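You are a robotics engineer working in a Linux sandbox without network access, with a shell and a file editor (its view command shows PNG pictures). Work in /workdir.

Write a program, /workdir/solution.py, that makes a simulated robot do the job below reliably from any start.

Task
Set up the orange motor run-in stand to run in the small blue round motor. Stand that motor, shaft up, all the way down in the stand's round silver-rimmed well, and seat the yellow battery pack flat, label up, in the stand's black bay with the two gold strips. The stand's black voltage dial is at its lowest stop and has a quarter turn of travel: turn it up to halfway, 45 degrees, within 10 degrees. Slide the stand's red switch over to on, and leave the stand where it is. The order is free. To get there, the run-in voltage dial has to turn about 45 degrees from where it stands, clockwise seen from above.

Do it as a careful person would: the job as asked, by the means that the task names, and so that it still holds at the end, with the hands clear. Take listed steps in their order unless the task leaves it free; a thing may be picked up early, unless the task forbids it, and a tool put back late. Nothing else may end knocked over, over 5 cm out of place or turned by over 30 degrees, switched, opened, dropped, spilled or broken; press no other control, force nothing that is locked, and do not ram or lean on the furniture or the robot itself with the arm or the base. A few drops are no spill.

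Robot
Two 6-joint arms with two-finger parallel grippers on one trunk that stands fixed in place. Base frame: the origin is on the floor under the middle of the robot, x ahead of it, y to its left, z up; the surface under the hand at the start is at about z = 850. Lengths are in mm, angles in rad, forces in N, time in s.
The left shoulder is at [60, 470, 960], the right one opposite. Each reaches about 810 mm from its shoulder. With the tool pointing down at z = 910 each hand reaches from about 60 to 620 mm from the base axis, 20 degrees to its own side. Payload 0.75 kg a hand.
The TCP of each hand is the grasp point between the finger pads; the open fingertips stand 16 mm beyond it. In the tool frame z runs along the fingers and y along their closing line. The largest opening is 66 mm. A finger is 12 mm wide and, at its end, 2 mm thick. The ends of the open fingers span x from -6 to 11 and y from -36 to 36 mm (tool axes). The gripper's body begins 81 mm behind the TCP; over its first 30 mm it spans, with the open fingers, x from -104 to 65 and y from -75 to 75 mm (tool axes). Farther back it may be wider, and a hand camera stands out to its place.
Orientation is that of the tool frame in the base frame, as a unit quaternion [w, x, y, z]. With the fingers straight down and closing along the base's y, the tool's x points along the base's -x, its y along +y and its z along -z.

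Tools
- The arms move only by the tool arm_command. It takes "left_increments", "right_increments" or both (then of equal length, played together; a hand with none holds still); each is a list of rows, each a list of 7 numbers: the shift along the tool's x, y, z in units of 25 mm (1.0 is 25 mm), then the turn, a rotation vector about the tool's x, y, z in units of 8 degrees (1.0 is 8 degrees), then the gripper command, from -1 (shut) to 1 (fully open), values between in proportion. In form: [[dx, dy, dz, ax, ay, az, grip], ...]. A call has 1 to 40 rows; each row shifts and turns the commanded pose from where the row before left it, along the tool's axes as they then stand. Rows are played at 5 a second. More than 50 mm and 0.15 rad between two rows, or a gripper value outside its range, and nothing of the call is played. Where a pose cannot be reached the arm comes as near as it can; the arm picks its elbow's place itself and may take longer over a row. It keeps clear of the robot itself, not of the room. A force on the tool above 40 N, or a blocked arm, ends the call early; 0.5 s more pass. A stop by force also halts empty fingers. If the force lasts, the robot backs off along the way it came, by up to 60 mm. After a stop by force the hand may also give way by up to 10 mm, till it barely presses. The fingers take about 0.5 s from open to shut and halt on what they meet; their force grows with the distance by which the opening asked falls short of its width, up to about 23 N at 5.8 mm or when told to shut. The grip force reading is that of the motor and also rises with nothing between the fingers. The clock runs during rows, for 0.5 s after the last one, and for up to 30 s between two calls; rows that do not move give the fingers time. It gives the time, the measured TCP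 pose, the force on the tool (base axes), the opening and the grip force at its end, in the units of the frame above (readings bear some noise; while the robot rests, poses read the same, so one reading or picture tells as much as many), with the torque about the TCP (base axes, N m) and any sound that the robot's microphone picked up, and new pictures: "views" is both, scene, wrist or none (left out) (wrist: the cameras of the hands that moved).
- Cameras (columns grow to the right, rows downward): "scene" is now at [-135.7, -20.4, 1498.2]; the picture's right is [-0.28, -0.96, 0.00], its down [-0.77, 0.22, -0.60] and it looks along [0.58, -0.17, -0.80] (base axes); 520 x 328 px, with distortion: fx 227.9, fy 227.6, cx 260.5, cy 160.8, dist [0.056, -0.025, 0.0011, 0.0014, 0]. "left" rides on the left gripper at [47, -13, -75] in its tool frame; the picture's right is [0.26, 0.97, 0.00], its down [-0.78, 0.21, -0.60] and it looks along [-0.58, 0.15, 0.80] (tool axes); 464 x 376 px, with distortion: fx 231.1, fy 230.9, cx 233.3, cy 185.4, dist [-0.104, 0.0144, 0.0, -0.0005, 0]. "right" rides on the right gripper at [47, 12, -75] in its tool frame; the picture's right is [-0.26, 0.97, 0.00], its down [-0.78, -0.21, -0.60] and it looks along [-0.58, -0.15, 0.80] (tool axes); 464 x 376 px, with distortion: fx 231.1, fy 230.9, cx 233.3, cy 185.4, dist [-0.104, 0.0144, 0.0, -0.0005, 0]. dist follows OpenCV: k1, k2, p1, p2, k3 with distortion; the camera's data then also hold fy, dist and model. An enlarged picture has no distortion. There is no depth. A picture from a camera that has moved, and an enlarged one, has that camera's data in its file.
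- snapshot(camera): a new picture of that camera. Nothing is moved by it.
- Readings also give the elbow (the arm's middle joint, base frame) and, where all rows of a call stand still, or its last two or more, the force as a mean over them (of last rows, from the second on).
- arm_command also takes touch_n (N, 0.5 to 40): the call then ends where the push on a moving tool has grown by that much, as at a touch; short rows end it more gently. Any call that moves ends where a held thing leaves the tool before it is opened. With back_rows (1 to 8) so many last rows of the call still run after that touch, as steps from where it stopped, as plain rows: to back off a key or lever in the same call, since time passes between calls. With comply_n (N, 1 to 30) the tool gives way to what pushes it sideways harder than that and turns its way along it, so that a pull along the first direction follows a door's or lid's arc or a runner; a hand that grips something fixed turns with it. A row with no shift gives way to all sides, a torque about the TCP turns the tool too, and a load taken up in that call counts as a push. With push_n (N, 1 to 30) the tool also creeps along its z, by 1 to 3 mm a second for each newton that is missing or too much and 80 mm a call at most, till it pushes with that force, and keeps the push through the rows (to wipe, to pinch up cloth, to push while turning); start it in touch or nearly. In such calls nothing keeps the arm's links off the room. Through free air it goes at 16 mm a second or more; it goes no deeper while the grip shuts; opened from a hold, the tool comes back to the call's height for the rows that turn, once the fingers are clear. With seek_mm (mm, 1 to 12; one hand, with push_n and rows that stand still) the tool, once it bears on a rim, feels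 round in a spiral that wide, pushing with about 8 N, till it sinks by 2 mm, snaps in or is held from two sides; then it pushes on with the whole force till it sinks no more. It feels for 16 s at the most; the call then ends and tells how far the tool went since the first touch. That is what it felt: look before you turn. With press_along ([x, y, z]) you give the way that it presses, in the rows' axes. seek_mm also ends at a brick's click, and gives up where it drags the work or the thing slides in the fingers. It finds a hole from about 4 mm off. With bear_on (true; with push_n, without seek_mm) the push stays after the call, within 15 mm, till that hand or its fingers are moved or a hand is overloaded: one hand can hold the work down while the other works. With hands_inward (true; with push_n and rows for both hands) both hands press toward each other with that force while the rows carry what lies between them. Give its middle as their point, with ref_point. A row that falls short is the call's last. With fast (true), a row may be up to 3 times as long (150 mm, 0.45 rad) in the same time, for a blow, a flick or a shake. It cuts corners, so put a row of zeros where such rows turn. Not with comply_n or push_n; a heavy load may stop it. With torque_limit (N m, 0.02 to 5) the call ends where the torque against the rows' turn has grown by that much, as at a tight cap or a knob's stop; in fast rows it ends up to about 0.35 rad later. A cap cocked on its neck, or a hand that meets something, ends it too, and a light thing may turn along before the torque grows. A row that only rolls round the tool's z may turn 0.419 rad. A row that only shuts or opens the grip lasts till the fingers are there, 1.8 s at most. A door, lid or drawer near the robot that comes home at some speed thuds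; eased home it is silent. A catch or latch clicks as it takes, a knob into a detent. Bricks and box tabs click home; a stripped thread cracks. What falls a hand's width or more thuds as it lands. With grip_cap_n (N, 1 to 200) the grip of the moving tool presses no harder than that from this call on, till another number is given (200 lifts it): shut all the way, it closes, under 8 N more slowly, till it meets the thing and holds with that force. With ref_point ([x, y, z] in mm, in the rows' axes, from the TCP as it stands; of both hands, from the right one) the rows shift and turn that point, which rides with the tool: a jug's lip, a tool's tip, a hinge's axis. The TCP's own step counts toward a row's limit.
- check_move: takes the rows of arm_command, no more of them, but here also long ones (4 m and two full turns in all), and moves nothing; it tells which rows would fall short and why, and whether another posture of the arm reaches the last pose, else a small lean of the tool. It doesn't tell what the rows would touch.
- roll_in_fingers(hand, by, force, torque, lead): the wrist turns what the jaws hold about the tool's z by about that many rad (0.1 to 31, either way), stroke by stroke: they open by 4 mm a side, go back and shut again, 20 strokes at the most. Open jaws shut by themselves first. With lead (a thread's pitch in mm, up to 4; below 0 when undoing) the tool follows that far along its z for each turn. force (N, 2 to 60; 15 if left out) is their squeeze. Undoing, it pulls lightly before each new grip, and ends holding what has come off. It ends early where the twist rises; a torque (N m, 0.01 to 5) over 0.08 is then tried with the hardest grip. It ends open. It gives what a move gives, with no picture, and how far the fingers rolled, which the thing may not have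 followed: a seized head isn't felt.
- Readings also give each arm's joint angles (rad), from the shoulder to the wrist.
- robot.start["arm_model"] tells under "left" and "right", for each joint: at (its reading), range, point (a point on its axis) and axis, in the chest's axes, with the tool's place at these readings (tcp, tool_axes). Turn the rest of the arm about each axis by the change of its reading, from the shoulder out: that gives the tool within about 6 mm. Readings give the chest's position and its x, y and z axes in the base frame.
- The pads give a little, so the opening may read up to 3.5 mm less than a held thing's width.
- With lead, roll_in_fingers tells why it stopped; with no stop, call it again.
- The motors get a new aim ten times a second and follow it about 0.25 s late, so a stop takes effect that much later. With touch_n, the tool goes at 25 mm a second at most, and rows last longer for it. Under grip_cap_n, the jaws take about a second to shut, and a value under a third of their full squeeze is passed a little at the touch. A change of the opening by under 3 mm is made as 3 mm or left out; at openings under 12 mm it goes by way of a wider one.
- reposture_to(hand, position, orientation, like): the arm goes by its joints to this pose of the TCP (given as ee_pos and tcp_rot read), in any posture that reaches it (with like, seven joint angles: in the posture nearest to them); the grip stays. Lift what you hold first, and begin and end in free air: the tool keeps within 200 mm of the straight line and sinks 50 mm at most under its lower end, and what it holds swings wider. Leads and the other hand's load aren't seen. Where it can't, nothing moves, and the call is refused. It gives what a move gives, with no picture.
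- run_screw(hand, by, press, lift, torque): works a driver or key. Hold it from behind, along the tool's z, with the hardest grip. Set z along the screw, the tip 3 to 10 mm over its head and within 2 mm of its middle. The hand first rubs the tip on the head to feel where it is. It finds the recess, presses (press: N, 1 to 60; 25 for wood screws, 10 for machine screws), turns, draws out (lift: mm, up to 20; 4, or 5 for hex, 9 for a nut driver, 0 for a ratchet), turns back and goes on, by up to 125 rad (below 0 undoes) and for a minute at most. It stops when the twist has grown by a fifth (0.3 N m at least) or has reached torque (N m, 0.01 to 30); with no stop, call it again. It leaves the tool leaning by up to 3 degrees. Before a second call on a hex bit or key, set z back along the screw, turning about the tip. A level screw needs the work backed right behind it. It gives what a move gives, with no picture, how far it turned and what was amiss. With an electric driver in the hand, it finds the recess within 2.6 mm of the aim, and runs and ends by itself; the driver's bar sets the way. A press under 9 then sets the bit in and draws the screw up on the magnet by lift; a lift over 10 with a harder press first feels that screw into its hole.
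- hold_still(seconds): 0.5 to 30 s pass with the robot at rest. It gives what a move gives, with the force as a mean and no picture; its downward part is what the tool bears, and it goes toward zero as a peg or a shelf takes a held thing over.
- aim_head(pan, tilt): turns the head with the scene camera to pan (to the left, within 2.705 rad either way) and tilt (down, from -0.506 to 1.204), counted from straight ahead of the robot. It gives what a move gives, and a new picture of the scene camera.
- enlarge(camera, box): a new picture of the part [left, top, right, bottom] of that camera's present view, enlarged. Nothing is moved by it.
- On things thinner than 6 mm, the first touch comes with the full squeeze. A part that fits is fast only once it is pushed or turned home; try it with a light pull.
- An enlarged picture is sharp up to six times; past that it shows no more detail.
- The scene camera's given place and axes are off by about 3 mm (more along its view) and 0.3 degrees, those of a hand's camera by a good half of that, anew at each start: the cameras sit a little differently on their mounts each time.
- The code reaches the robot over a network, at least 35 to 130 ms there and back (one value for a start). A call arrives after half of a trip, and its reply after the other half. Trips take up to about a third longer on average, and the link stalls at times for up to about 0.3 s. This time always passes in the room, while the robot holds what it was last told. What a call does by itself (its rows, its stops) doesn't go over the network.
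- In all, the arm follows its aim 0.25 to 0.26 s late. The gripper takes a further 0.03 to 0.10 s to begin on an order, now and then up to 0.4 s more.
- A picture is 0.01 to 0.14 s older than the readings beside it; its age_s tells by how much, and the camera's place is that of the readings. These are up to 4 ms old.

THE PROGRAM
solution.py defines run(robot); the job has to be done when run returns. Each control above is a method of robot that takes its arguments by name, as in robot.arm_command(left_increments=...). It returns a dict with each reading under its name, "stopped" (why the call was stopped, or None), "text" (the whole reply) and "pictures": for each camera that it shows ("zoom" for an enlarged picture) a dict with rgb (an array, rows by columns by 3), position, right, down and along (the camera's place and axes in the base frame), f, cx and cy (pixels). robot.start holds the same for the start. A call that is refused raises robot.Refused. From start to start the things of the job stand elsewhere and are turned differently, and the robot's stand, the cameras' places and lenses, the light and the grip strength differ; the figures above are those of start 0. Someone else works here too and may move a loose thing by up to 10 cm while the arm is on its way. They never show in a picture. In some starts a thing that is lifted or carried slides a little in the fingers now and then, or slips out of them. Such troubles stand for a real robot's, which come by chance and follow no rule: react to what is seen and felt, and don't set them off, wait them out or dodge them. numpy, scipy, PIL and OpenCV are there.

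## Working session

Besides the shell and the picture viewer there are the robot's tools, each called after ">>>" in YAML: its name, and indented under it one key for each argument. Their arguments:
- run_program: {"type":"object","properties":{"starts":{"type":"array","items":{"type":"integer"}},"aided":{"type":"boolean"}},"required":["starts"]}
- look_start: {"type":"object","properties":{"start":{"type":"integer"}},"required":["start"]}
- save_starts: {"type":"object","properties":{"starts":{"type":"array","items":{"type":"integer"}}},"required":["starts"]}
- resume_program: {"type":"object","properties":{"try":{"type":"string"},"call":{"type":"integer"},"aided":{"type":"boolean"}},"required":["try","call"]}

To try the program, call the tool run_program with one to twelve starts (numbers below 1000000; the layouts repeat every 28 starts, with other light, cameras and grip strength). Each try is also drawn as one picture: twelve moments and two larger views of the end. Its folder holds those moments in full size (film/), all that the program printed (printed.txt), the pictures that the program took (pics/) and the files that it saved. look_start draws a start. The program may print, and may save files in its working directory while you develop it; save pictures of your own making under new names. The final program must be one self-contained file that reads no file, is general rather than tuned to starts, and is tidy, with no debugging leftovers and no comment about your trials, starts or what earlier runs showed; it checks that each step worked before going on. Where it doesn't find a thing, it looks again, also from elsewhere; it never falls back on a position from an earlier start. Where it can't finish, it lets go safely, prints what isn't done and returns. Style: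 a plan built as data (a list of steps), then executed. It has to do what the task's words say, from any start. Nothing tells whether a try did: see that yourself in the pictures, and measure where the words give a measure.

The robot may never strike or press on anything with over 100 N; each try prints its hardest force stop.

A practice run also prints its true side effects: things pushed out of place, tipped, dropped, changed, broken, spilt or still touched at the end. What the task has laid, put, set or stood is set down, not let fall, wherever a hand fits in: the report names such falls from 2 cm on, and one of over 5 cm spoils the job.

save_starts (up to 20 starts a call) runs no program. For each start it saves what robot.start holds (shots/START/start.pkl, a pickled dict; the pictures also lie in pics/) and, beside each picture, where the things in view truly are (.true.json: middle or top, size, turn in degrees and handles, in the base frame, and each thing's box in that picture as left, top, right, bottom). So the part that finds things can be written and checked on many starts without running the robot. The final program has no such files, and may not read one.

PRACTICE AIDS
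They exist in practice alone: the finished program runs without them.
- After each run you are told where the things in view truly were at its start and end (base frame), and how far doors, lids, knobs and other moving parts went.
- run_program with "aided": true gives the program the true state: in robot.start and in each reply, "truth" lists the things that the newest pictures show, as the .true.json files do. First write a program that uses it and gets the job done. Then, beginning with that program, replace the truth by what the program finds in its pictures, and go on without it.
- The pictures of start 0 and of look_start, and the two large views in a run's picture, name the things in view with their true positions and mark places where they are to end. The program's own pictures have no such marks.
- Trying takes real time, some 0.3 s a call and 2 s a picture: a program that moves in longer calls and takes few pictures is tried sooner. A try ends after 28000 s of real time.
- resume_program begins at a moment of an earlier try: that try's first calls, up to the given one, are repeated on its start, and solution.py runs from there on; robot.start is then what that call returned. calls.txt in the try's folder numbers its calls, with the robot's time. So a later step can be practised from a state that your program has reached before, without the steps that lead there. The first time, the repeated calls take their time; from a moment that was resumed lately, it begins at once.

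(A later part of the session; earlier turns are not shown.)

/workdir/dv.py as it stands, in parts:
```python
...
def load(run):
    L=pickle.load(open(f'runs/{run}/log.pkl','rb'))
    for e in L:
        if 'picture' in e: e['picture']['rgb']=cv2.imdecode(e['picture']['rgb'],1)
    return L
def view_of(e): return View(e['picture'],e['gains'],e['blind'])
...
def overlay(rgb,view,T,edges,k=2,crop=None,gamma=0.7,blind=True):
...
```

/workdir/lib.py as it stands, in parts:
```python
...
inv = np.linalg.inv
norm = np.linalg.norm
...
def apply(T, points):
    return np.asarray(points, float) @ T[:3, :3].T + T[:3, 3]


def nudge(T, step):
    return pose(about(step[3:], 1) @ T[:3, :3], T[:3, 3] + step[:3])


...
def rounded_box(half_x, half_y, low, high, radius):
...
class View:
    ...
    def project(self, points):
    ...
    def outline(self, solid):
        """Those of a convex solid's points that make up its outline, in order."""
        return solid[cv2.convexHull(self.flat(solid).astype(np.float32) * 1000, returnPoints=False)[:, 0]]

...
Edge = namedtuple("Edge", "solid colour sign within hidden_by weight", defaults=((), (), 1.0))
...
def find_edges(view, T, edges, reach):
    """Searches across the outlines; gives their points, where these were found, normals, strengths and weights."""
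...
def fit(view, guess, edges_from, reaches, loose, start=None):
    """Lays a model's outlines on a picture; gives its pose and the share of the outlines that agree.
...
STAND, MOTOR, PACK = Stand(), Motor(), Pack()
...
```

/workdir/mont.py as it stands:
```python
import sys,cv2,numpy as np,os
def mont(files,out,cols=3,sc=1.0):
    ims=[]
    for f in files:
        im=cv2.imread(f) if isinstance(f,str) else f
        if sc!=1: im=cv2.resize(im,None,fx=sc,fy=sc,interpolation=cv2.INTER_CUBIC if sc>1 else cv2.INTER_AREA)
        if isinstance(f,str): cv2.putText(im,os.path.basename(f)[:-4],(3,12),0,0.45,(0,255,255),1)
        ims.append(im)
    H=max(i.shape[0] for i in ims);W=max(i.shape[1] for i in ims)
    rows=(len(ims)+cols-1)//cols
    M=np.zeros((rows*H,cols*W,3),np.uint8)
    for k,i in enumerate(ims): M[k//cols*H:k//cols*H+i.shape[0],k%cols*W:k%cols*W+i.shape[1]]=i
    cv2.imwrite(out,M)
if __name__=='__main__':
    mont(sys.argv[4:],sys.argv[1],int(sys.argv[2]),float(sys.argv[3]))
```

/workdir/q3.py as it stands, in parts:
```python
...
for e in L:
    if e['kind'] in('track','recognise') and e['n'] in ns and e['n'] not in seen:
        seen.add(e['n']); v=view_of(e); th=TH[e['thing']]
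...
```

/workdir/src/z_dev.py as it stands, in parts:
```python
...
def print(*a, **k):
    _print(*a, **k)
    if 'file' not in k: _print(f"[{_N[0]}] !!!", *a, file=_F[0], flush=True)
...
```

View /workdir/v/a.png

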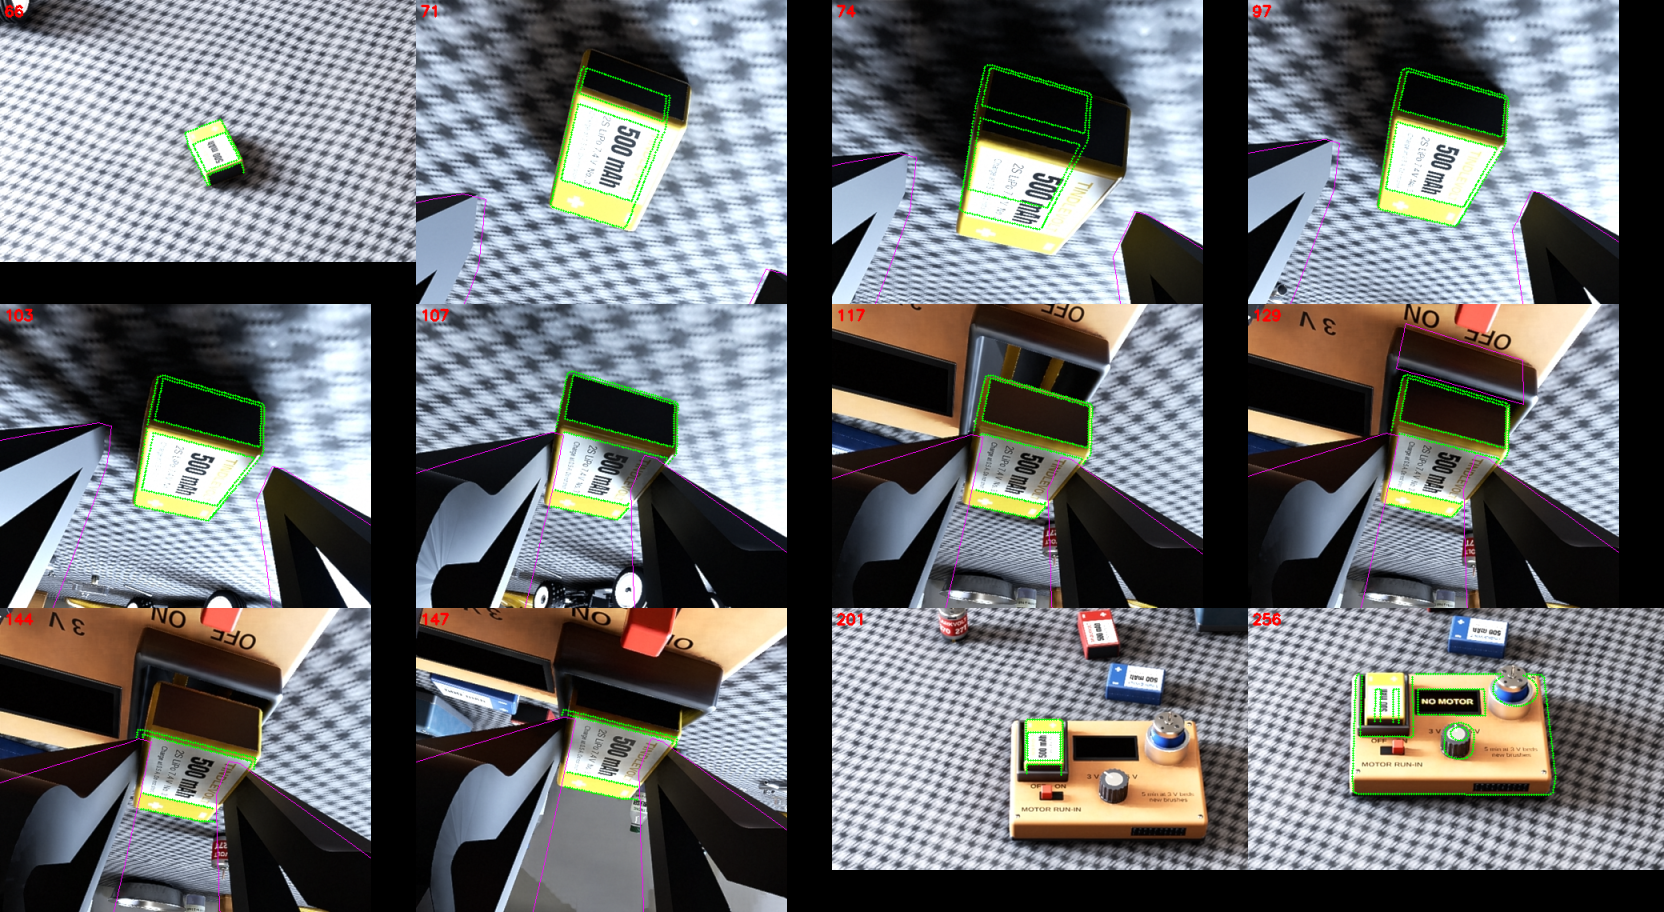

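```bash
cd /workdir && cat > q4.py <<'E'
from dv import *
import sys
ims=[]
for run in sys.argv[1:]:
    L=load(run)
    e=[e for e in L if e['kind']=='recognise' and e['thing']=='stand'][-1]
    v=view_of(e); T=e['T']
    g=np.stack(np.meshgrid(np.linspace(-75,75,450),np.linspace(55,-45,300)),-1)
    P=apply(T,np.dstack([g,np.full((300,450),26.)]).reshape(-1,3))
    px=v.project(P).reshape(300,450,2).astype(np.float32)
    im=cv2.remap(e['picture']['rgb'][...,::-1].copy(),px[...,0],px[...,1],cv2.INTER_CUBIC)
    cv2.putText(im,run,(5,290),0,0.6,(0,0,255),2); ims.append(im)
mont(ims,'v/a.png',3,0.9)
E
python3 q4.py 012_start1 012_start2 012_start3 012_start5 012_start7 011_start4 011_start14 011_start20 010_start0; cut -c1-150 runs/012_start2/dev.txt | grep "track stand\|recognise stand\|grip\|TEXT\|!!!" | cut -c1-110 | awk 'NR>0' | head -70
```

```text
[4]   recognise stand 0.93 [396.2 -49.  850. ] tilt 0 hd -90
[15] !!! Trouble before the motor stands in the well: the motor isn't seen where it was expected
[16] grip (66.0,) w 66.1 f 0.1 F [1.4, 2.6, 5.7]
[20]   recognise stand 0.92 [396.2 -49.  850. ] tilt 0 hd -90
[42] grip (0,) w 23.5 f 32.7 F [1.8, 3.2, 9.5]
[48]   track stand [1.0] [392.3 -47.8 851.2] tilt 1.5 hd -87.6 d [-3.8  1.1  1.2]
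[51]   track stand [1.0] [392.7 -48.2 851.8] tilt 1.6 hd -87.9 d [ 0.4 -0.3  0.6]
[54]   track stand [1.0] [392.5 -48.  851.6] tilt 1.7 hd -87.9 d [-0.2  0.1 -0.2]
[57]   track stand [1.0] [392.7 -48.2 851.4] tilt 1.8 hd -88.0 d [ 0.2 -0.2 -0.2]
[60]   track stand [1.0] [393.3 -48.4 851.8] tilt 1.9 hd -88.0 d [ 0.5 -0.2  0.3]
[63]   track stand [1.0] [393.2 -48.7 851.7] tilt 1.9 hd -88.1 d [-0.1 -0.3 -0.1]
[66]   track stand [1.0] [392.6 -48.1 851.8] tilt 1.7 hd -87.9 d [-0.6  0.6  0.1]
[69]   track stand [1.0] [392.7 -47.8 851.6] tilt 1.7 hd -87.9 d [ 0.1  0.3 -0.2]
[72]   track stand [1.0] [392.9 -48.3 851.3] tilt 1.7 hd -87.9 d [ 0.2 -0.5 -0.2]
[75]   track stand [1.0] [393.3 -48.6 851.3] tilt 1.9 hd -88.1 d [ 0.4 -0.2 -0.1]
[78]   track stand [0.99] [393.3 -48.6 851.7] tilt 1.9 hd -88.1 d [ 0.  -0.   0.4]
[81]   track stand [1.0] [392.4 -48.1 851.7] tilt 1.7 hd -87.9 d [-0.9  0.5  0.1]
[84]   track stand [1.0] [392.5 -48.  851.7] tilt 1.7 hd -87.9 d [ 0.   0.1 -0.1]
[87]   track stand [1.0] [392.9 -48.  851.5] tilt 1.7 hd -88.0 d [ 0.4  0.  -0.1]
[90]   track stand [1.0] [393.1 -48.5 851.5] tilt 1.7 hd -88.1 d [ 0.2 -0.5 -0. ]
[93]   track stand [1.0] [393.2 -48.5 851.5] tilt 1.8 hd -88.1 d [ 0.1 -0.  -0. ]
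[96]   track stand [0.99] [393.2 -49.  851.5] tilt 1.9 hd -88.1 d [-0.1 -0.5  0. ]
[99]   track stand [0.99] [393.6 -49.1 851.4] tilt 2.0 hd -88.1 d [ 0.5 -0.2 -0.1]
[101] grip (49.5,) w 49.3 f 0.1 F [2.0, 3.6, 5.5]
[103]   track stand [1.0] [391.7 -46.4 851.2] tilt 1.9 hd -87.9 d [-1.9  2.7 -0.2]
[127] grip (0,) w 28.7 f 33.3 F [-1.9, 4.3, 4.1]
[133]   track stand [0.09, 1.0] [400.7 -57.2 854.6] tilt 1.4 hd -89.2 d [ 4.5 -8.2  4.5]
[136]   track stand [1.0] [400.4 -57.1 854. ] tilt 1.5 hd -89.3 d [-0.3  0.1 -0.5]
[139]   track stand [1.0] [400.1 -56.8 853.8] tilt 1.6 hd -89.4 d [-0.4  0.3 -0.2]
[142]   track stand [1.0] [400.  -56.6 853.9] tilt 1.7 hd -89.4 d [-0.1  0.1  0. ]
[145]   track stand [0.99] [399.9 -56.6 853.9] tilt 1.7 hd -89.5 d [-0.1  0.1  0.1]
[148]   track stand [1.0] [399.8 -56.4 853.8] tilt 1.7 hd -89.5 d [-0.1  0.1 -0.1]
[151]   track stand [0.99] [399.7 -56.4 853.8] tilt 1.7 hd -89.5 d [-0.  0.  0.]
[153] grip (54.7,) w 53.9 f 0.1 F [1.6, -2.3, 5.8]
[155]   track stand [0.42, 1.0] [402.4 -63.7 854.6] tilt 1.7 hd -91.1 d [ 2.6 -7.3  0.8]
[160]   track stand [0.99] [396.4 -52.6 850.3] tilt 1.2 hd -89.8 d [ 0.2 -3.7  0.3]
[160]   track stand [0.99] [396.4 -52.6 850.3] tilt 1.2 hd -89.8 d [-0.  0. -0.]
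[163]   track stand [1.0] [398.1 -54.  850.9] tilt 1.2 hd -90.0 d [ 1.7 -1.3  0.5]
[165]   track stand [0.98] [398.2 -54.7 851.2] tilt 1.2 hd -90.0 d [ 0.1 -0.7  0.3]
[167]   track stand [0.98] [398.8 -55.  851.1] tilt 1.2 hd -90.1 d [ 0.7 -0.4 -0.1]
[169]   track stand [0.99] [398.5 -55.5 851.3] tilt 1.1 hd -90.1 d [-0.3 -0.5  0.2]
[170] grip (0, 14) w 21.5 f 12.5 F [-10.7, -14.9, -0.2]
[172] grip (47.5,) w 47.6 f 0.0 F [0.1, 0.3, -0.5]
[174]   track stand [0.53, 0.96] [392.6 -53.  846.6] tilt 2.1 hd -89.6 d [-6.   2.5 -4.6]
[176]   track stand [0.96] [392.6 -53.  846.4] tilt 2.2 hd -89.5 d [ 0.   0.  -0.2]
[179]   track stand [0.99] [394.5 -53.6 845.7] tilt 1.9 hd -89.3 d [-1.7 -4.6 -4.4]
[179]   track stand [0.99] [394.5 -53.6 845.7] tilt 1.9 hd -89.3 d [-0.  0.  0.]
[182]   track stand [0.99] [395.8 -54.9 846.4] tilt 1.9 hd -89.4 d [ 1.3 -1.3  0.7]
[184]   track stand [0.98] [396.5 -55.6 846.6] tilt 2.0 hd -89.4 d [ 0.7 -0.7  0.2]
[186]   track stand [0.97] [397.  -55.9 846.8] tilt 2.0 hd -89.4 d [ 0.4 -0.3  0.2]
[188]   track stand [0.98] [397.1 -55.9 846.9] tilt 2.0 hd -89.4 d [0.2 0.  0.1]
[190]   track stand [0.97] [397.2 -56.3 846.9] tilt 2.0 hd -89.4 d [ 0.  -0.4 -0. ]
[191] TEXT heard: click
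[191] grip (0, 14) w 7.2 f 14.8 F [-4.2, -4.6, 3.9]
[192] grip (33.2,) w 33.1 f 0.1 F [0.5, -1.0, -1.1]
[194]   track stand [0.99] [394.8 -54.8 846.5] tilt 1.9 hd -89.0 d [-2.4  1.4 -0.4]
[196]   track stand [0.99] [394.7 -54.7 846.7] tilt 1.9 hd -89.0 d [-0.1  0.1  0.2]
[201]   recognise stand 0.86 [397.8 -56.5 850. ] tilt 0 hd -91
[205] !!! Done: the motor stands in the well, the battery pack lies in the bay, the dial is at halfway, the sw
```

View /workdir/v/a.png

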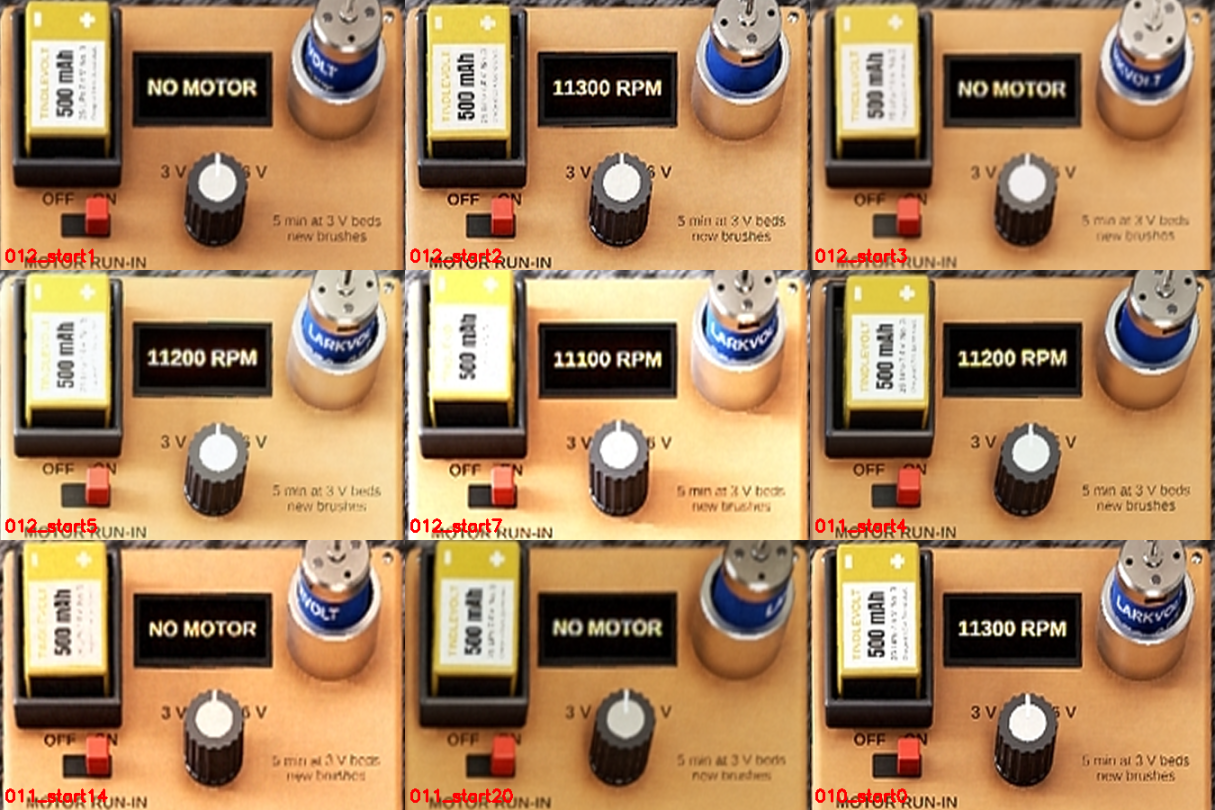

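```bash
cd /workdir && cut -c1-150 runs/012_start2/dev.txt | grep -v "track" | awk -F'[][]' '$2>=42 && $2<=156' | cut -c1-130
```

```text
[42] grip (0,) w 23.5 f 32.7 F [1.8, 3.2, 9.5]
[43] t48 r move [ 0.  0. 30.] 0.0deg err [-2.5 -1.6 -6.6] 0.6deg F [ -0.   1. -12.] w 23.5
[46] t50 r move [ 0.  0. 36.] 0.0deg err [ 0.5 -1.4  1. ] 0.1deg F [  1.  -0. -11.] w 23.5
[47] t52 r move [ 51.5 145.5  20.8] 10.4deg err [1.  3.5 1.2] 0.5deg F [-13. -18.  -6.] w 23.5
[49] offset [ 1.4  3.8 57.2] rv[-0.9 -1.6 -2.4] in hand [ 7.6 -1.6 34.4]
[50] t54 r move [ -1.6  -3.7 -18.1] 1.9deg err [ 0.4 -1.5 -2.7] 0.5deg F [13. 18.  2.] w 23.5
[52] offset [ 0.2 -1.7 35.8] rv[-0.3  0.1 -2.3] in hand [ 7.7 -1.9 34.3]
[53] t56 r move [ 0.1  1.8 -4.7] 0.0deg err [ 0.4 -1.2  2.2] 0.1deg F [-6. -9. -0.] w 23.5
[55] offset [ 0.2 -0.9 33.5] rv[-0.3  0.  -2.4] in hand [ 8.1 -1.7 34.3]
[56] t58 r move [-0.2  1.2 -8.5] 0.0deg err [-0.4  0.9  4. ] 0.3deg F [2. 2. 7.] w 23.5
[58] offset [-0.7  1.2 28.9] rv[-0.1  0.  -2.4] in hand [ 8.  -1.9 34.7]
[59] t59 r move [ 0.3 -1.1 -8.9] 0.0deg err [-1.5 -0.2 -2.1] 0.2deg F [3. 4. 7.] w 23.5
[61] offset [-1.7 -0.1 18.1] rv[-0.3 -0.2 -2.1] in hand [ 7.6 -1.6 34.3]
[62] t61 r move [ 1.7 -0.3 -0.7] 0.0deg err [ 1.   0.2 -0.2] 0.4deg F [-9. -9.  0.] w 23.5
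[64] offset [ 1.3  0.6 16.8] rv[ 0.  -0.3 -2.1] in hand [ 7.7 -2.  34.8]
[65] t63 r move [-1.  -0.8 22.2] 0.0deg err [ 0.4 -1.1 -7.7] 1.3deg F [  0.  -0. -10.] w 23.5
[67] offset [ 0.9 -2.6 31.6] rv[-1.1  0.2 -2.4] in hand [ 7.8 -2.  34.3]
[68] t64 r move [-0.3  2.8 -0.5] 0.0deg err [-0.3 -2.   1.3] 0.3deg F [-5. -8. -3.] w 23.5
[70] offset [ 0.  -1.6 32.4] rv[-1.   0.  -2.5] in hand [ 8.  -1.3 34.4]
[71] t66 r move [ 0.2  1.7 -7.4] 0.0deg err [0.5 2.3 7.4] 0.9deg F [ 0. -1.  5.] w 23.5
[73] offset [ 0.2  2.7 32.3] rv[-0.1 -0.2 -2.4] in hand [ 7.8 -2.1 34.7]
[74] t68 r move [ -1.   -2.3 -12.3] 0.0deg err [0.  1.6 0.2] 0.3deg F [2. 4. 7.] w 23.5
[76] offset [-0.8  2.2 20.4] rv[ 0.  -0.3 -2.1] in hand [ 7.7 -2.  34.8]
[77] t70 r move [ 0.2 -2.2 -3. ] 0.0deg err [ 0.1 -1.2 -3. ] 0.2deg F [ 9. 12.  0.] w 23.5
[79] offset [ 0.1 -1.  14.2] rv[-0.1 -0.3 -2. ] in hand [ 7.8 -1.7 34.6]
[80] t72 r move [ 0.6  0.4 24.8] 0.0deg err [-0.7 -1.6 -7.7] 1.2deg F [ -0.  -2. -10.] w 23.5
[82] offset [ 0.5 -2.9 31.4] rv[-1.2  0.2 -2.3] in hand [ 7.8 -1.6 34.3]
[83] t73 r move [ 0.2  3.  -0.3] 0.0deg err [-0.3  0.   3.4] 0.6deg F [ -8. -12.  -6.] w 23.5
[85] offset [-0.5  0.2 34.5] rv[-0.7 -0.1 -2.4] in hand [ 8.1 -1.5 34.2]
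[86] t75 r move [ 0.2 -0.1 -9.6] 0.0deg err [-0.   1.9  5.1] 0.8deg F [3. 4. 6.] w 23.5
[88] offset [-0.4  2.2 30. ] rv[-0.  -0.3 -2.2] in hand [ 7.9 -1.7 34.4]
[89] t77 r move [ -0.3  -2.  -10.1] 0.0deg err [0.1 1.4 2.6] 0.3deg F [2. 3. 6.] w 23.5
[91] offset [-0.5  2.  22.7] rv[ 0.2 -0.4 -2. ] in hand [ 7.9 -1.8 34.3]
[92] t78 r move [-0.  -1.9 -5.2] 0.0deg err [ 0.7 -1.2 -0.5] 0.1deg F [3. 4. 5.] w 23.5
[94] offset [ 0.7 -0.6 16.9] rv[ 0.  -0.5 -2. ] in hand [ 7.9 -1.3 34.5]
[95] t80 r move [-0.6  0.9 -5.4] 0.0deg err [ 0.2 -0.3  0.2] 0.4deg F [3. 3. 7.] w 23.5
[97] offset [ 0.5 -0.5 11.8] rv[ 0.1 -0.5 -2.4] in hand [ 7.8 -2.1 34.5]
[98] t82 r move [ -0.6   0.9 -12.3] 0.0deg err [ 0.9 -0.6  0.4] 0.2deg F [2. 2. 7.] w 23.5
[100] offset [ 0.3 -0.1 -0.1] rv[-0.1 -0.8 -2.2] in hand [ 8.1 -1.9 34.5]
[101] grip (49.5,) w 49.3 f 0.1 F [2.0, 3.6, 5.5]
[102] t87 r move [-22.1  -1.8  66.4] 0.0deg err [ -1.6  -0.7 -10.3] 1.3deg F [ -0.  -2. -10.] w 49.3
[105] t88 r move [0.  0.  9.1] 0.0deg err [ 0.   0.2 -1. ] 0.1deg F [ 0. -1. -9.] w 49.3
[106] t92 r move [-157.7 -301.5  127. ] 34.5deg err [-3.4 -3.7  6. ] 2.1deg F [8. 5. 8.] w 49.3
[110]   recognise battery pack 0.90 [286.9 -12.1 850. ] tilt 0 hd 178
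[110] next_carry 1.5 left hd -92 lean 30 -> [410.1   1.  878. ] hd 0 lean 30 w 30
[111] t99 l move [  59.8 -374.7 -158. ] 68.2deg err [-14.1  -6.   -8. ] 1.3deg F [-8. 13. -1.] w 56.0
[112] t100 l move [14.1  6.3 -2.4] 1.3deg err [ 1.  -1.1  1.2] 0.3deg F [ 1. -1.  5.] w 56.0
[115] t102 l move [  2.  -19.8 -30. ] 1.7deg err [ 0.3  2.1 -0.4] 0.4deg F [-7. 12.  2.] w 56.0
[118] t104 l move [ -0.9 -11.9 -16.6] 0.0deg err [ 0.7 -0.  -0.2] 0.3deg F [-8. 13.  2.] w 56.0
[121] t105 l move [-1.1 -5.4 -9.3] 0.0deg err [ 0.5  0.1 -0.7] 0.3deg F [-9. 12.  2.] w 56.0
[124] t106 l move [-0.8 -2.4 -3.4] 0.0deg err [-0.2 -1.3  0.3] 0.2deg F [-6. 14.  1.] w 56.0
[127] grip (0,) w 28.7 f 33.3 F [-1.9, 4.3, 4.1]
[128] t110 l move [ 0.  0. 30.] 0.0deg err [-0.8 -0.1 -8.5] 0.7deg F [ -1.   1. -10.] w 28.7
[131] t112 l move [ 0.   0.  47.2] 0.0deg err [-0.4  0.4  0.7] 0.0deg F [ -0.   0. -10.] w 28.7
[132] t118 l move [117.9  13.9   6. ] 90.9deg err [-1.  -0.8  5.8] 1.0deg F [-10.  21.  -4.] w 28.7
[134] offset [-4.9 -3.6 51.9] rv[-1.2  0.1 -0.6] in hand [ 9.2 -0.5 22.6]
[135] t120 l move [  3.9  -5.3 -19.7] 0.0deg err [-0.9  0.2  2.5] 0.4deg F [-6. 12.  1.] w 28.7
[137] offset [ 0.4 -0.5 34.6] rv[-1.1  0.2 -0.4] in hand [ 9.5 -0.8 23. ]
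[138] t122 l move [  0.7   0.2 -10.6] 0.0deg err [-0.2 -1.5 -0.3] 0.1deg F [ 2. -4.  6.] w 28.7
[140] offset [ 1.8 -0.2 23.7] rv[-1.3  0.2 -0.4] in hand [10.  -0.6 23. ]
[141] t124 l move [ 0.3  1.6 -5.8] 0.0deg err [-0.9 -0.2 -0.7] 0.3deg F [  6. -12.   4.] w 28.7
[143] offset [ 0.1 -0.8 17.7] rv[-1.3  0.5 -0.4] in hand [ 9.7 -0.5 22.8]
[144] t126 l move [ 0.8  0.  -4.7] 0.0deg err [-0.3  0.1 -2.4] 0.3deg F [-5.  8.  2.] w 28.7
[146] offset [-0.1 -0.4 10.7] rv[-1.3  0.8 -0.4] in hand [ 9.7 -0.5 22.5]
[147] t127 l move [ 0.5 -0.3 -6.2] 0.0deg err [ 0.  -0.2  0.6] 0.2deg F [-2.  1.  3.] w 28.7
[149] offset [0.4 0.2 4.8] rv[-1.4  0.7 -0.6] in hand [ 9.8 -0.5 22.9]
[150] t129 l move [-0.1  0.3 -1.8] 0.0deg err [-0.1  0.3 -1.1] 0.2deg F [ 3. -6.  5.] w 28.7
[152] offset [-0.3  0.1  2. ] rv[-1.3  0.5 -0.4] in hand [ 9.7 -0.5 22.9]
[153] grip (54.7,) w 53.9 f 0.1 F [1.6, -2.3, 5.8]
[154] t134 l move [-35.5  -0.4  60.3] 0.0deg err [ 2.2 -0.4 -7.7] 0.8deg F [ 0.  0. -9.] w 54.8
[156] hold_on_stand 1.1 right hd 30 lean 25
```

```bash
cd /workdir && cat > j2.py <<'E'
from dv import *
import sys
np.set_printoptions(precision=3,suppress=True)
for run in sorted(glob.glob('runs/01[12]_*')):
    L=[e for e in pickle.load(open(run+'/log.pkl','rb')) if e['kind']=='move']
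    for side in ('left','right'):
        M=[e for e in L if e['side']==side]
        out=[]
        for j in range(6):
            v=[]
            for a,b in zip(M,M[1:]):
                da=(a['q']-a['q0'])[j]; db=(b['q']-b['q0'])[j]
                if da*db<0 and min(abs(da),abs(db))>0.003 and np.abs(b['q']-b['q0']).max()<0.25:
                    v.append(np.sign(db)*((b['aim']-b['q'])[j]-(a['aim']-a['q'])[j]))
            out.append('%3d:%4.0f %4.0f %4.0f'%(len(v),*(np.percentile(v,[10,50,90])*1000)) if v else ' '*18)
        print(run[5:].ljust(12),side[0],'|'.join(out))
E
python3 j2.py
```

```text
011_start14  l   7:   4    5    9|  5:  38   40   43|  4:   5   17   20|  5:  -5    6    9|  6:   9   13   15|  4:   4    6    7
011_start14  r   2:   8    8    8|  3:  33   36   36|  6:  -2   14   25|  6:   5    8   11|  2:   7    7    7|  5:  -0    7   12
011_start20  l                   |                  |                  |                  |                  |                  
011_start20  r   5:   1    5    6|  9:  32   37   42| 10:   8   12   19| 10:   1    5   10|  9:   1    5   11| 11:  -2    7    9
011_start4   l   1:  11   11   11|  1:  36   36   36|  4:   8   14   22|  3:  -4   -2    1|  3:   6   10   16|  1:  22   22   22
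011_start4   r   4:   3    4    5| 10:  30   37   42| 10:   4    8   14|  8:   1    6   12|  8:   0    5   12|  9:   3    7   11
012_start1   l   4:   2    4    7|  3:  39   40   43|  6:   6    9   10|  7:   4    6    9|  4:  -3   -2   -1|  4:   6    9   11
012_start1   r   3:   4    7    7|  4:  41   46   50|  6:  -1   15   25|  8:  -9    3   10|  5:   3    8   14|  7:  -2    8   14
012_start2   l   2:   3    6    9|  1:  43   43   43|  2:   2    8   15|                  |  3:   5   10   11|  2:  -1    0    2
012_start2   r   5:  -1    1    7|  5:  36   37   43|  8:   7   14   24| 14:  -3    2    8|  7:  -2    8   17| 11:  -1    3    6
012_start3   l   1:   4    4    4|  2:  25   33   41|  4:   6   12   17|  2:   0    1    2|  4:  -8    4   12|  2:  -2    2    5
012_start3   r   4:  -1    5    8|  4:  43   45   50|  8:   9   16   18|  8:  -1    7   11|  5:   1    7   12|  8:   1    2    8
012_start5   l   1:   6    6    6|  1:  33   33   33|  2:  13   13   13|  2:   3    4    4|  3:   6    8   16|  3:  -5    6    7
012_start5   r   5:   3    6    8|  7:  32   37   42| 13:  -2    8   14|  7:  -2    7    9|  8:  -1    5    9|  9:   2    6   11
012_start6   l   3:   3    5    7|  6:  20   37   48| 15:   8   13   20| 13:  -4    3    6| 15:   2    7   14| 14:   4    9   16
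012_start6   r   9:   3    4    5|  9:  39   43   45| 17:   9   16   21| 12:   3    7   11| 11:   2    9   14| 12:   4    8   15
012_start7   l   1:   5    5    5|  2:  33   38   42|  3:   1   17   20|  2:   5    7   10|  3:  12   14   14|  4:   1    4    8
012_start7   r   1:   5    5    5|  3:  35   39   47|  3:  12   12   13|  4:  -2    4    8|  2:   0    3    5|  4:   3    9   11
```

```bash
cd /workdir && cat > q5.py <<'E'
from dv import *
def get(run,n):
    return [e for e in load(run) if e['kind']=='track' and e['n']==n and e['thing']=='battery pack'][0]
def nth(run,k):
    return [e for e in load(run) if e['kind']=='track' and e['thing']=='battery pack'][k]
E=[get('012_start6',71),get('012_start6',103),get('012_start6',117),nth('012_start7',2),nth('012_start2',3),nth('012_start1',7)]
rows=[[],[],[]]
for e in E:
    v=view_of(e); r,g,b=np.moveaxis(v.rgb,2,0)
    y=g-b-0.85*(r-g); L=(r+g+b)/3
    yn=y*140/(L+20)
    S=lambda a:cv2.cvtColor(np.clip(a*1.6+60,0,255).astype(np.uint8),cv2.COLOR_GRAY2BGR)
    c=lambda a:a[20:360,90:380]
    rows[0].append(c(e['picture']['rgb'][...,::-1].copy())); rows[1].append(c(S(y))); rows[2].append(c(S(yn)))
mont(sum(rows,[]),'v/a.png',6,0.95)
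E
python3 q5.py
```

```text
(no output)
```

View /workdir/v/a.png

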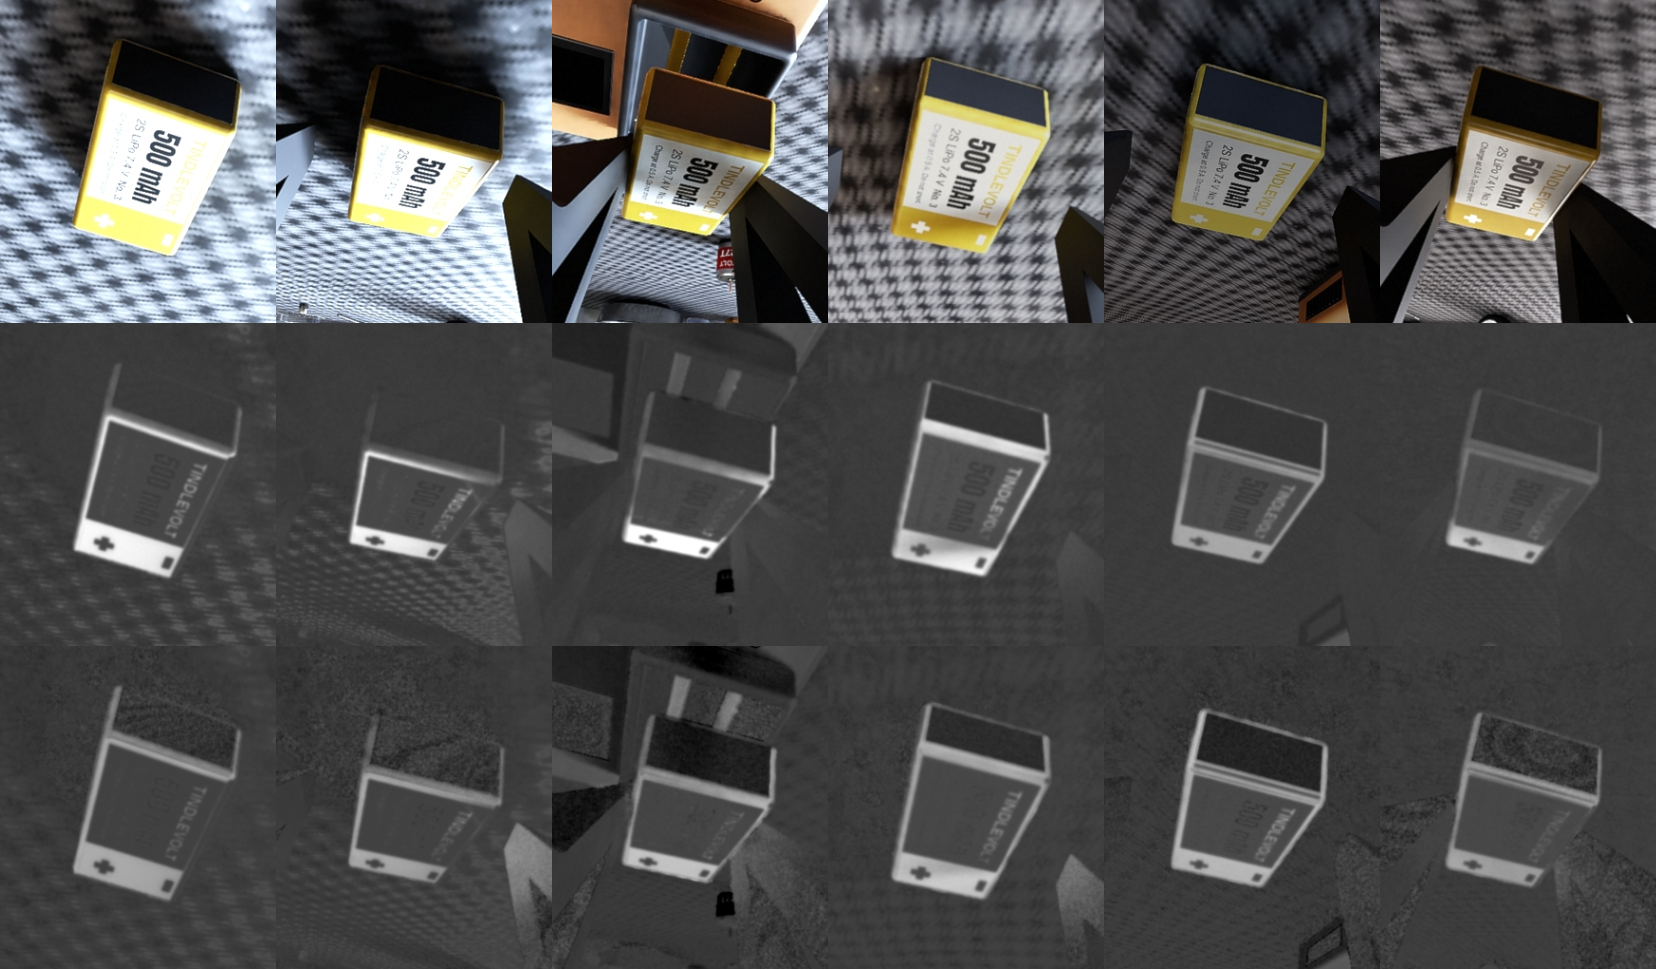

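```bash
cd /workdir && cat ba2.py; cat t3.py
```

```text
from dv import *
from scipy.optimize import least_squares
import re
run='009_start0'
names=sorted(os.path.basename(f)[:-4] for f in glob.glob(f'runs/{run}/pics/*.png'))
# motor tracks from the text log, in order; pictures: (right, zoom) pairs
pairs=[(a,b) for a,b in zip(names,names[1:]) if a.endswith('right') and b.endswith('zoom') and a>'001']
logs=[l for l in open(f'runs/{run}/dev.txt') if 'track motor' in l and 'FAIL' not in l]
pos=[np.array(re.search(r'\[([^\[\]]*)\] tilt',l).group(1).split(),float) for l in logs]
D=dict(rt=11.35,rh=1.2,pv=7.5,rv=1.8,rs=12.2,z0=8.0,z1=26.0,zv=0.15)
H=30.8
def edges(D):
    sl=ring(0,0,D['rs'],D['z0'],D['z1']); head=ring(0,0,D['rs'],D['z1'],H); shaft=np.vstack([ring(0,0,3.2,H,H+2),ring(0,0,1.2,H+12)])
    E=[Edge(sl,'blue',1,(),[head]),Edge(head,'blue',-1,[sl])]
    E+=[Edge(ring(s*8.5,0,D['rh'],H),'light',-1,(),[shaft]) for s in(-1,1)]
    E+=[Edge(ring(0,s*D['pv'],D['rv'],H+D['zv']),'light',-1,(),[shaft]) for s in(-1,1)]
    E+=[Edge(ring(0,0,D['rt'],H),'light',1,(),[shaft],0.3)]
    return E
obs=[]
for (a,b),p in list(zip(pairs,pos))[:31]:
    n=pic(run,a); z=pic(run,b); g=white_balance(n)
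    v=View(z,g)
    T=shift(*p); T,_=fit(v,T,MOTOR.edges,(10,6,4),(3,3,3,3))
    angles=np.arange(0,180,2); holes=[apply(T@turn('z',a),[(8.5,0,H),(-8.5,0,H)]) for a in angles]
    T=T@turn('z',angles[np.argmin(v.sample('light',v.project(holes)).sum(1))])
    T,sh=fit(v,T,lambda e:edges(D),(10,6,4,3,2),(5,5,5,20))
    obs.append([b,v,T,z,n]); print(b,round(sh,2),end='; ')
obs=[o for o in obs if o[0] not in('056_zoom','059_zoom','052_zoom','062_zoom')]
K=list(D)
for it in range(3):
    M=[]
    for b,v,T,z,n in obs:
        m=[]
        for k,e in enumerate(edges(D)):
            pts,px,nr,w=find_edges(v,T,[e],2.5); loc=apply(inv(T),pts); m.append((k,loc,px,nr,w))
        M.append(m)
    def model(k,loc,d):
        loc=loc.copy()
        if k<2:
            loc[:,:2]*=d['rs']/D['rs']; loc[:,2]=np.interp(loc[:,2],[D['z0'],D['z1'],H],[d['z0'],d['z1'],H])
        elif k<4: c=np.array([(2*k-5)*8.5,0]); loc[:,:2]=c+(loc[:,:2]-c)*d['rh']/D['rh']
        elif k<6: s=2*k-9; loc[:,:2]=[0,s*d['pv']]+(loc[:,:2]-[0,s*D['pv']])*d['rv']/D['rv']; loc[:,2]=H+d['zv']
        else: loc[:,:2]*=d['rt']/D['rt']
        return loc
    def res(x):
        d=dict(zip(K,x)); out=[]
        for i,(o,m) in enumerate(zip(obs,M)):
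            T=nudge(o[2],x[len(K)+6*i:][:6]*[1,1,1,.02,.02,.02])
            for k,loc,px,nr,w in m:
                if len(loc): out.append(((o[1].project(apply(T,model(k,loc,d)))-px)*nr).sum(1)*np.sqrt(w))
        return np.concatenate(out)
    x0=np.r_[[D[k] for k in K],np.zeros(6*len(obs))]
    r=least_squares(res,x0,loss='cauchy',f_scale=0.5,max_nfev=8)
    D=dict(zip(K,r.x))
    for i,o in enumerate(obs): o[2]=nudge(o[2],r.x[len(K)+6*i:][:6]*[1,1,1,.02,.02,.02])
    print('\n',{k:round(float(v),2) for k,v in D.items()},np.median(np.abs(r.fun)))
for b,v,T,z,n in obs: print(b,T[:3,3],T[:2,2]*57.3,'cam',apply(inv(v.T),T[:3,3]),apply(inv(v.T),apply(T,(0,0,H))))
mont([overlay(o[3]['rgb'],o[1],o[2],lambda e:edges(D),2,(130,50,350,350)) for o in (obs[3],obs[9],obs[15])],'v/a.png',3,1)
import pickle,glob,time
from lib import *
from mont import mont
np.set_printoptions(precision=1,suppress=True,linewidth=200)
for f in sorted(glob.glob('runs/008*/log.pkl')):
    L=pickle.load(open(f,'rb')); v=View(L['scene']); print(f)
    for th in (MOTOR,PACK):
        print('  tile',th.name,[tuple(p[:2].astype(int).tolist()) for t in L['tiles'] for p,x in View(t,v.gains).patches(th.colour,TABLE+th.height/2,*th.patch_area) if p[0]<720])
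    for (t,p),th in zip(L['close'],(MOTOR,PACK,MOTOR)):
        z=View(p,v.gains)
        for pl,x in z.patches(th.colour,TABLE+th.height/2,*th.patch_area):
            t0=time.time(); s,T=recognise(z,th,pl,x)
            print('    ',th.name,'%.2f'%s,T[:3,3],'tilt %.0f yaw %.0f'%(tilt(T),heading(T)),t['centre'],t['yaw'],'%.1fs'%(time.time()-t0))
    for z in [v]+[View(t,v.gains) for t in L['tiles']]:
      for pl,x in z.patches('orange',TABLE+20,*STAND.patch_area):
        t0=time.time(); s,T=recognise(z,STAND,pl,x)
        print('     stand %.2f'%s,T[:3,3],heading(T).round(),'%.1fs'%(time.time()-t0))
```

```bash
cd /workdir && cat > ba3.py <<'E'
from dv import *
from scipy.optimize import least_squares
def nview(e):
    v=view_of(e); v.channel['yellow']=v.channel['yellow']*140/(v.channel['light']+25); return v
obs=[]
for run in sorted(glob.glob('runs/01[012]_*')):
    if 'start6' in run: continue
    L=[e for e in load(run[5:]) if e['kind']=='track' and e['thing']=='battery pack' and e['T'] is not None and e.get('tool') is not None]
    for e in L[::3]:
        v=nview(e); T,sh=fit(v,e['T'],PACK.edges,(4,3,2),(8,8,3,6))
        if sh>0.6: obs.append([e,v,T])
print(len(obs))
D=dict(hx=15.,hy=24.2,lo=0.5,r=1.5,lx=13.2,ly0=-22.,ly1=9.,ex=13.55,ez0=1.5,ez1=15.,ey=24.2,lz=17.)
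def solids(D,eye):
    solid=rounded_box(D['hx'],D['hy'],D['lo'],17,D['r'])
    label=np.array([(x,y,D['lz']) for x in(-D['lx'],D['lx']) for y in (D['ly0'],D['ly1'])])
    end=np.array([(x,np.sign(eye[1])*D['ey'],z) for x in(-D['ex'],D['ex']) for z in (D['ez0'],D['ez1'])])
    return [solid,label,end]
def edges(D,eye):
    s,l,e=solids(D,eye); vis=abs(eye[1])>27
    return [Edge(s,'yellow',1),Edge(l,'yellow',-1)]+[Edge(e,'yellow',-1)]*int(vis)
def depth(v,solid,px):
    c=v.project(v.outline(solid)); s=np.roll(c,-1,0)-c; n=np.c_[-s[:,1],s[:,0]]/(norm(s,axis=1)[:,None]+1e-12)
    return (px@n.T-(c*n).sum(1)).min(1)
K=[k for k in D if k not in('hx',)]
from scipy.sparse import lil_matrix
for it in range(3):
    M=[]
    for e,v,T in obs:
        eye=apply(inv(T),v.T[:3,3]); m=[]
        for k,ed in enumerate(edges(D,eye)):
            pts,px,nr,st,w=find_edges(v,T,[ed],3); ok=st>0.3
            if ok.sum(): m.append((k,px[ok],st[ok]))
        M.append((eye,m))
    def res(x):
        d={**D,**dict(zip(K,x))}; out=[]
        for i,(o,(eye,m)) in enumerate(zip(obs,M)):
            T=nudge(o[2],x[len(K)+6*i:][:6]*[1,1,1,.02,.02,.02]); S=solids(d,eye)
            for k,px,w in m: out.append(depth(o[1],apply(T,S[k]),px)*np.sqrt(w))
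        return np.concatenate(out)
    n=[sum(len(a[1]) for a in m) for _,m in M]; sp=lil_matrix((sum(n),len(K)+6*len(obs)),dtype=int); sp[:,:len(K)]=1; a=0
    for i,c in enumerate(n): sp[a:a+c,len(K)+6*i:len(K)+6*i+6]=1; a+=c
    x0=np.r_[[D[k] for k in K],np.zeros(6*len(obs))]
    r=least_squares(res,x0,loss='cauchy',f_scale=0.6,max_nfev=12,jac_sparsity=sp,diff_step=None)
    D.update(zip(K,r.x))
    for i,o in enumerate(obs): o[2]=nudge(o[2],r.x[len(K)+6*i:][:6]*[1,1,1,.02,.02,.02])
    print({k:round(float(v),2) for k,v in D.items()},np.median(np.abs(r.fun)))
print(np.array([m[0] for m in M])[::4].round())
mont([overlay(o[0]['picture']['rgb'],o[1],o[2],lambda e:edges(D,e),2,(100,30,380,350),blind=False) for o in obs[1::len(obs)//6][:6]],'v/a.png',3,0.9)
E
time python3 ba3.py
```

```text
61
{'hx': 15.0, 'hy': 24.13, 'lo': 0.48, 'r': 1.5, 'lx': 13.25, 'ly0': -22.13, 'ly1': 9.02, 'ex': 13.5, 'ez0': 1.55, 'ez1': 15.0, 'ey': 24.15, 'lz': 17.04} 0.3432140422543881
{'hx': 15.0, 'hy': 24.1, 'lo': 0.45, 'r': 1.48, 'lx': 13.25, 'ly0': -22.15, 'ly1': 9.0, 'ex': 13.49, 'ez0': 1.55, 'ez1': 14.99, 'ey': 24.12, 'lz': 17.06} 0.35480142076050925
{'hx': 15.0, 'hy': 24.07, 'lo': 0.42, 'r': 1.43, 'lx': 13.25, 'ly0': -22.16, 'ly1': 8.99, 'ex': 13.49, 'ez0': 1.54, 'ez1': 14.98, 'ey': 24.1, 'lz': 17.08} 0.3519125436810008
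[[   9.  -94.  147.]
 [  13.  -73.   79.]
 [ -11.  -91.  108.]
 [ -14.  -79.   73.]
 [ -11.   72.   83.]
 [  11.  -83.   65.]
 [ -13.  -87.   73.]
 [ -26.   99.  148.]
 [ -15.  -79.   76.]
 [  12.  -82.   68.]
 [  12.  -86.   70.]
 [   5.  -88.  143.]
 [  12.  -72.   81.]
 [ -12.  -85.   72.]
 [  16. -102.  151.]
 [  12.  -72.   78.]]
real	0m20.476s
user	0m22.872s
sys	0m0.436s
```

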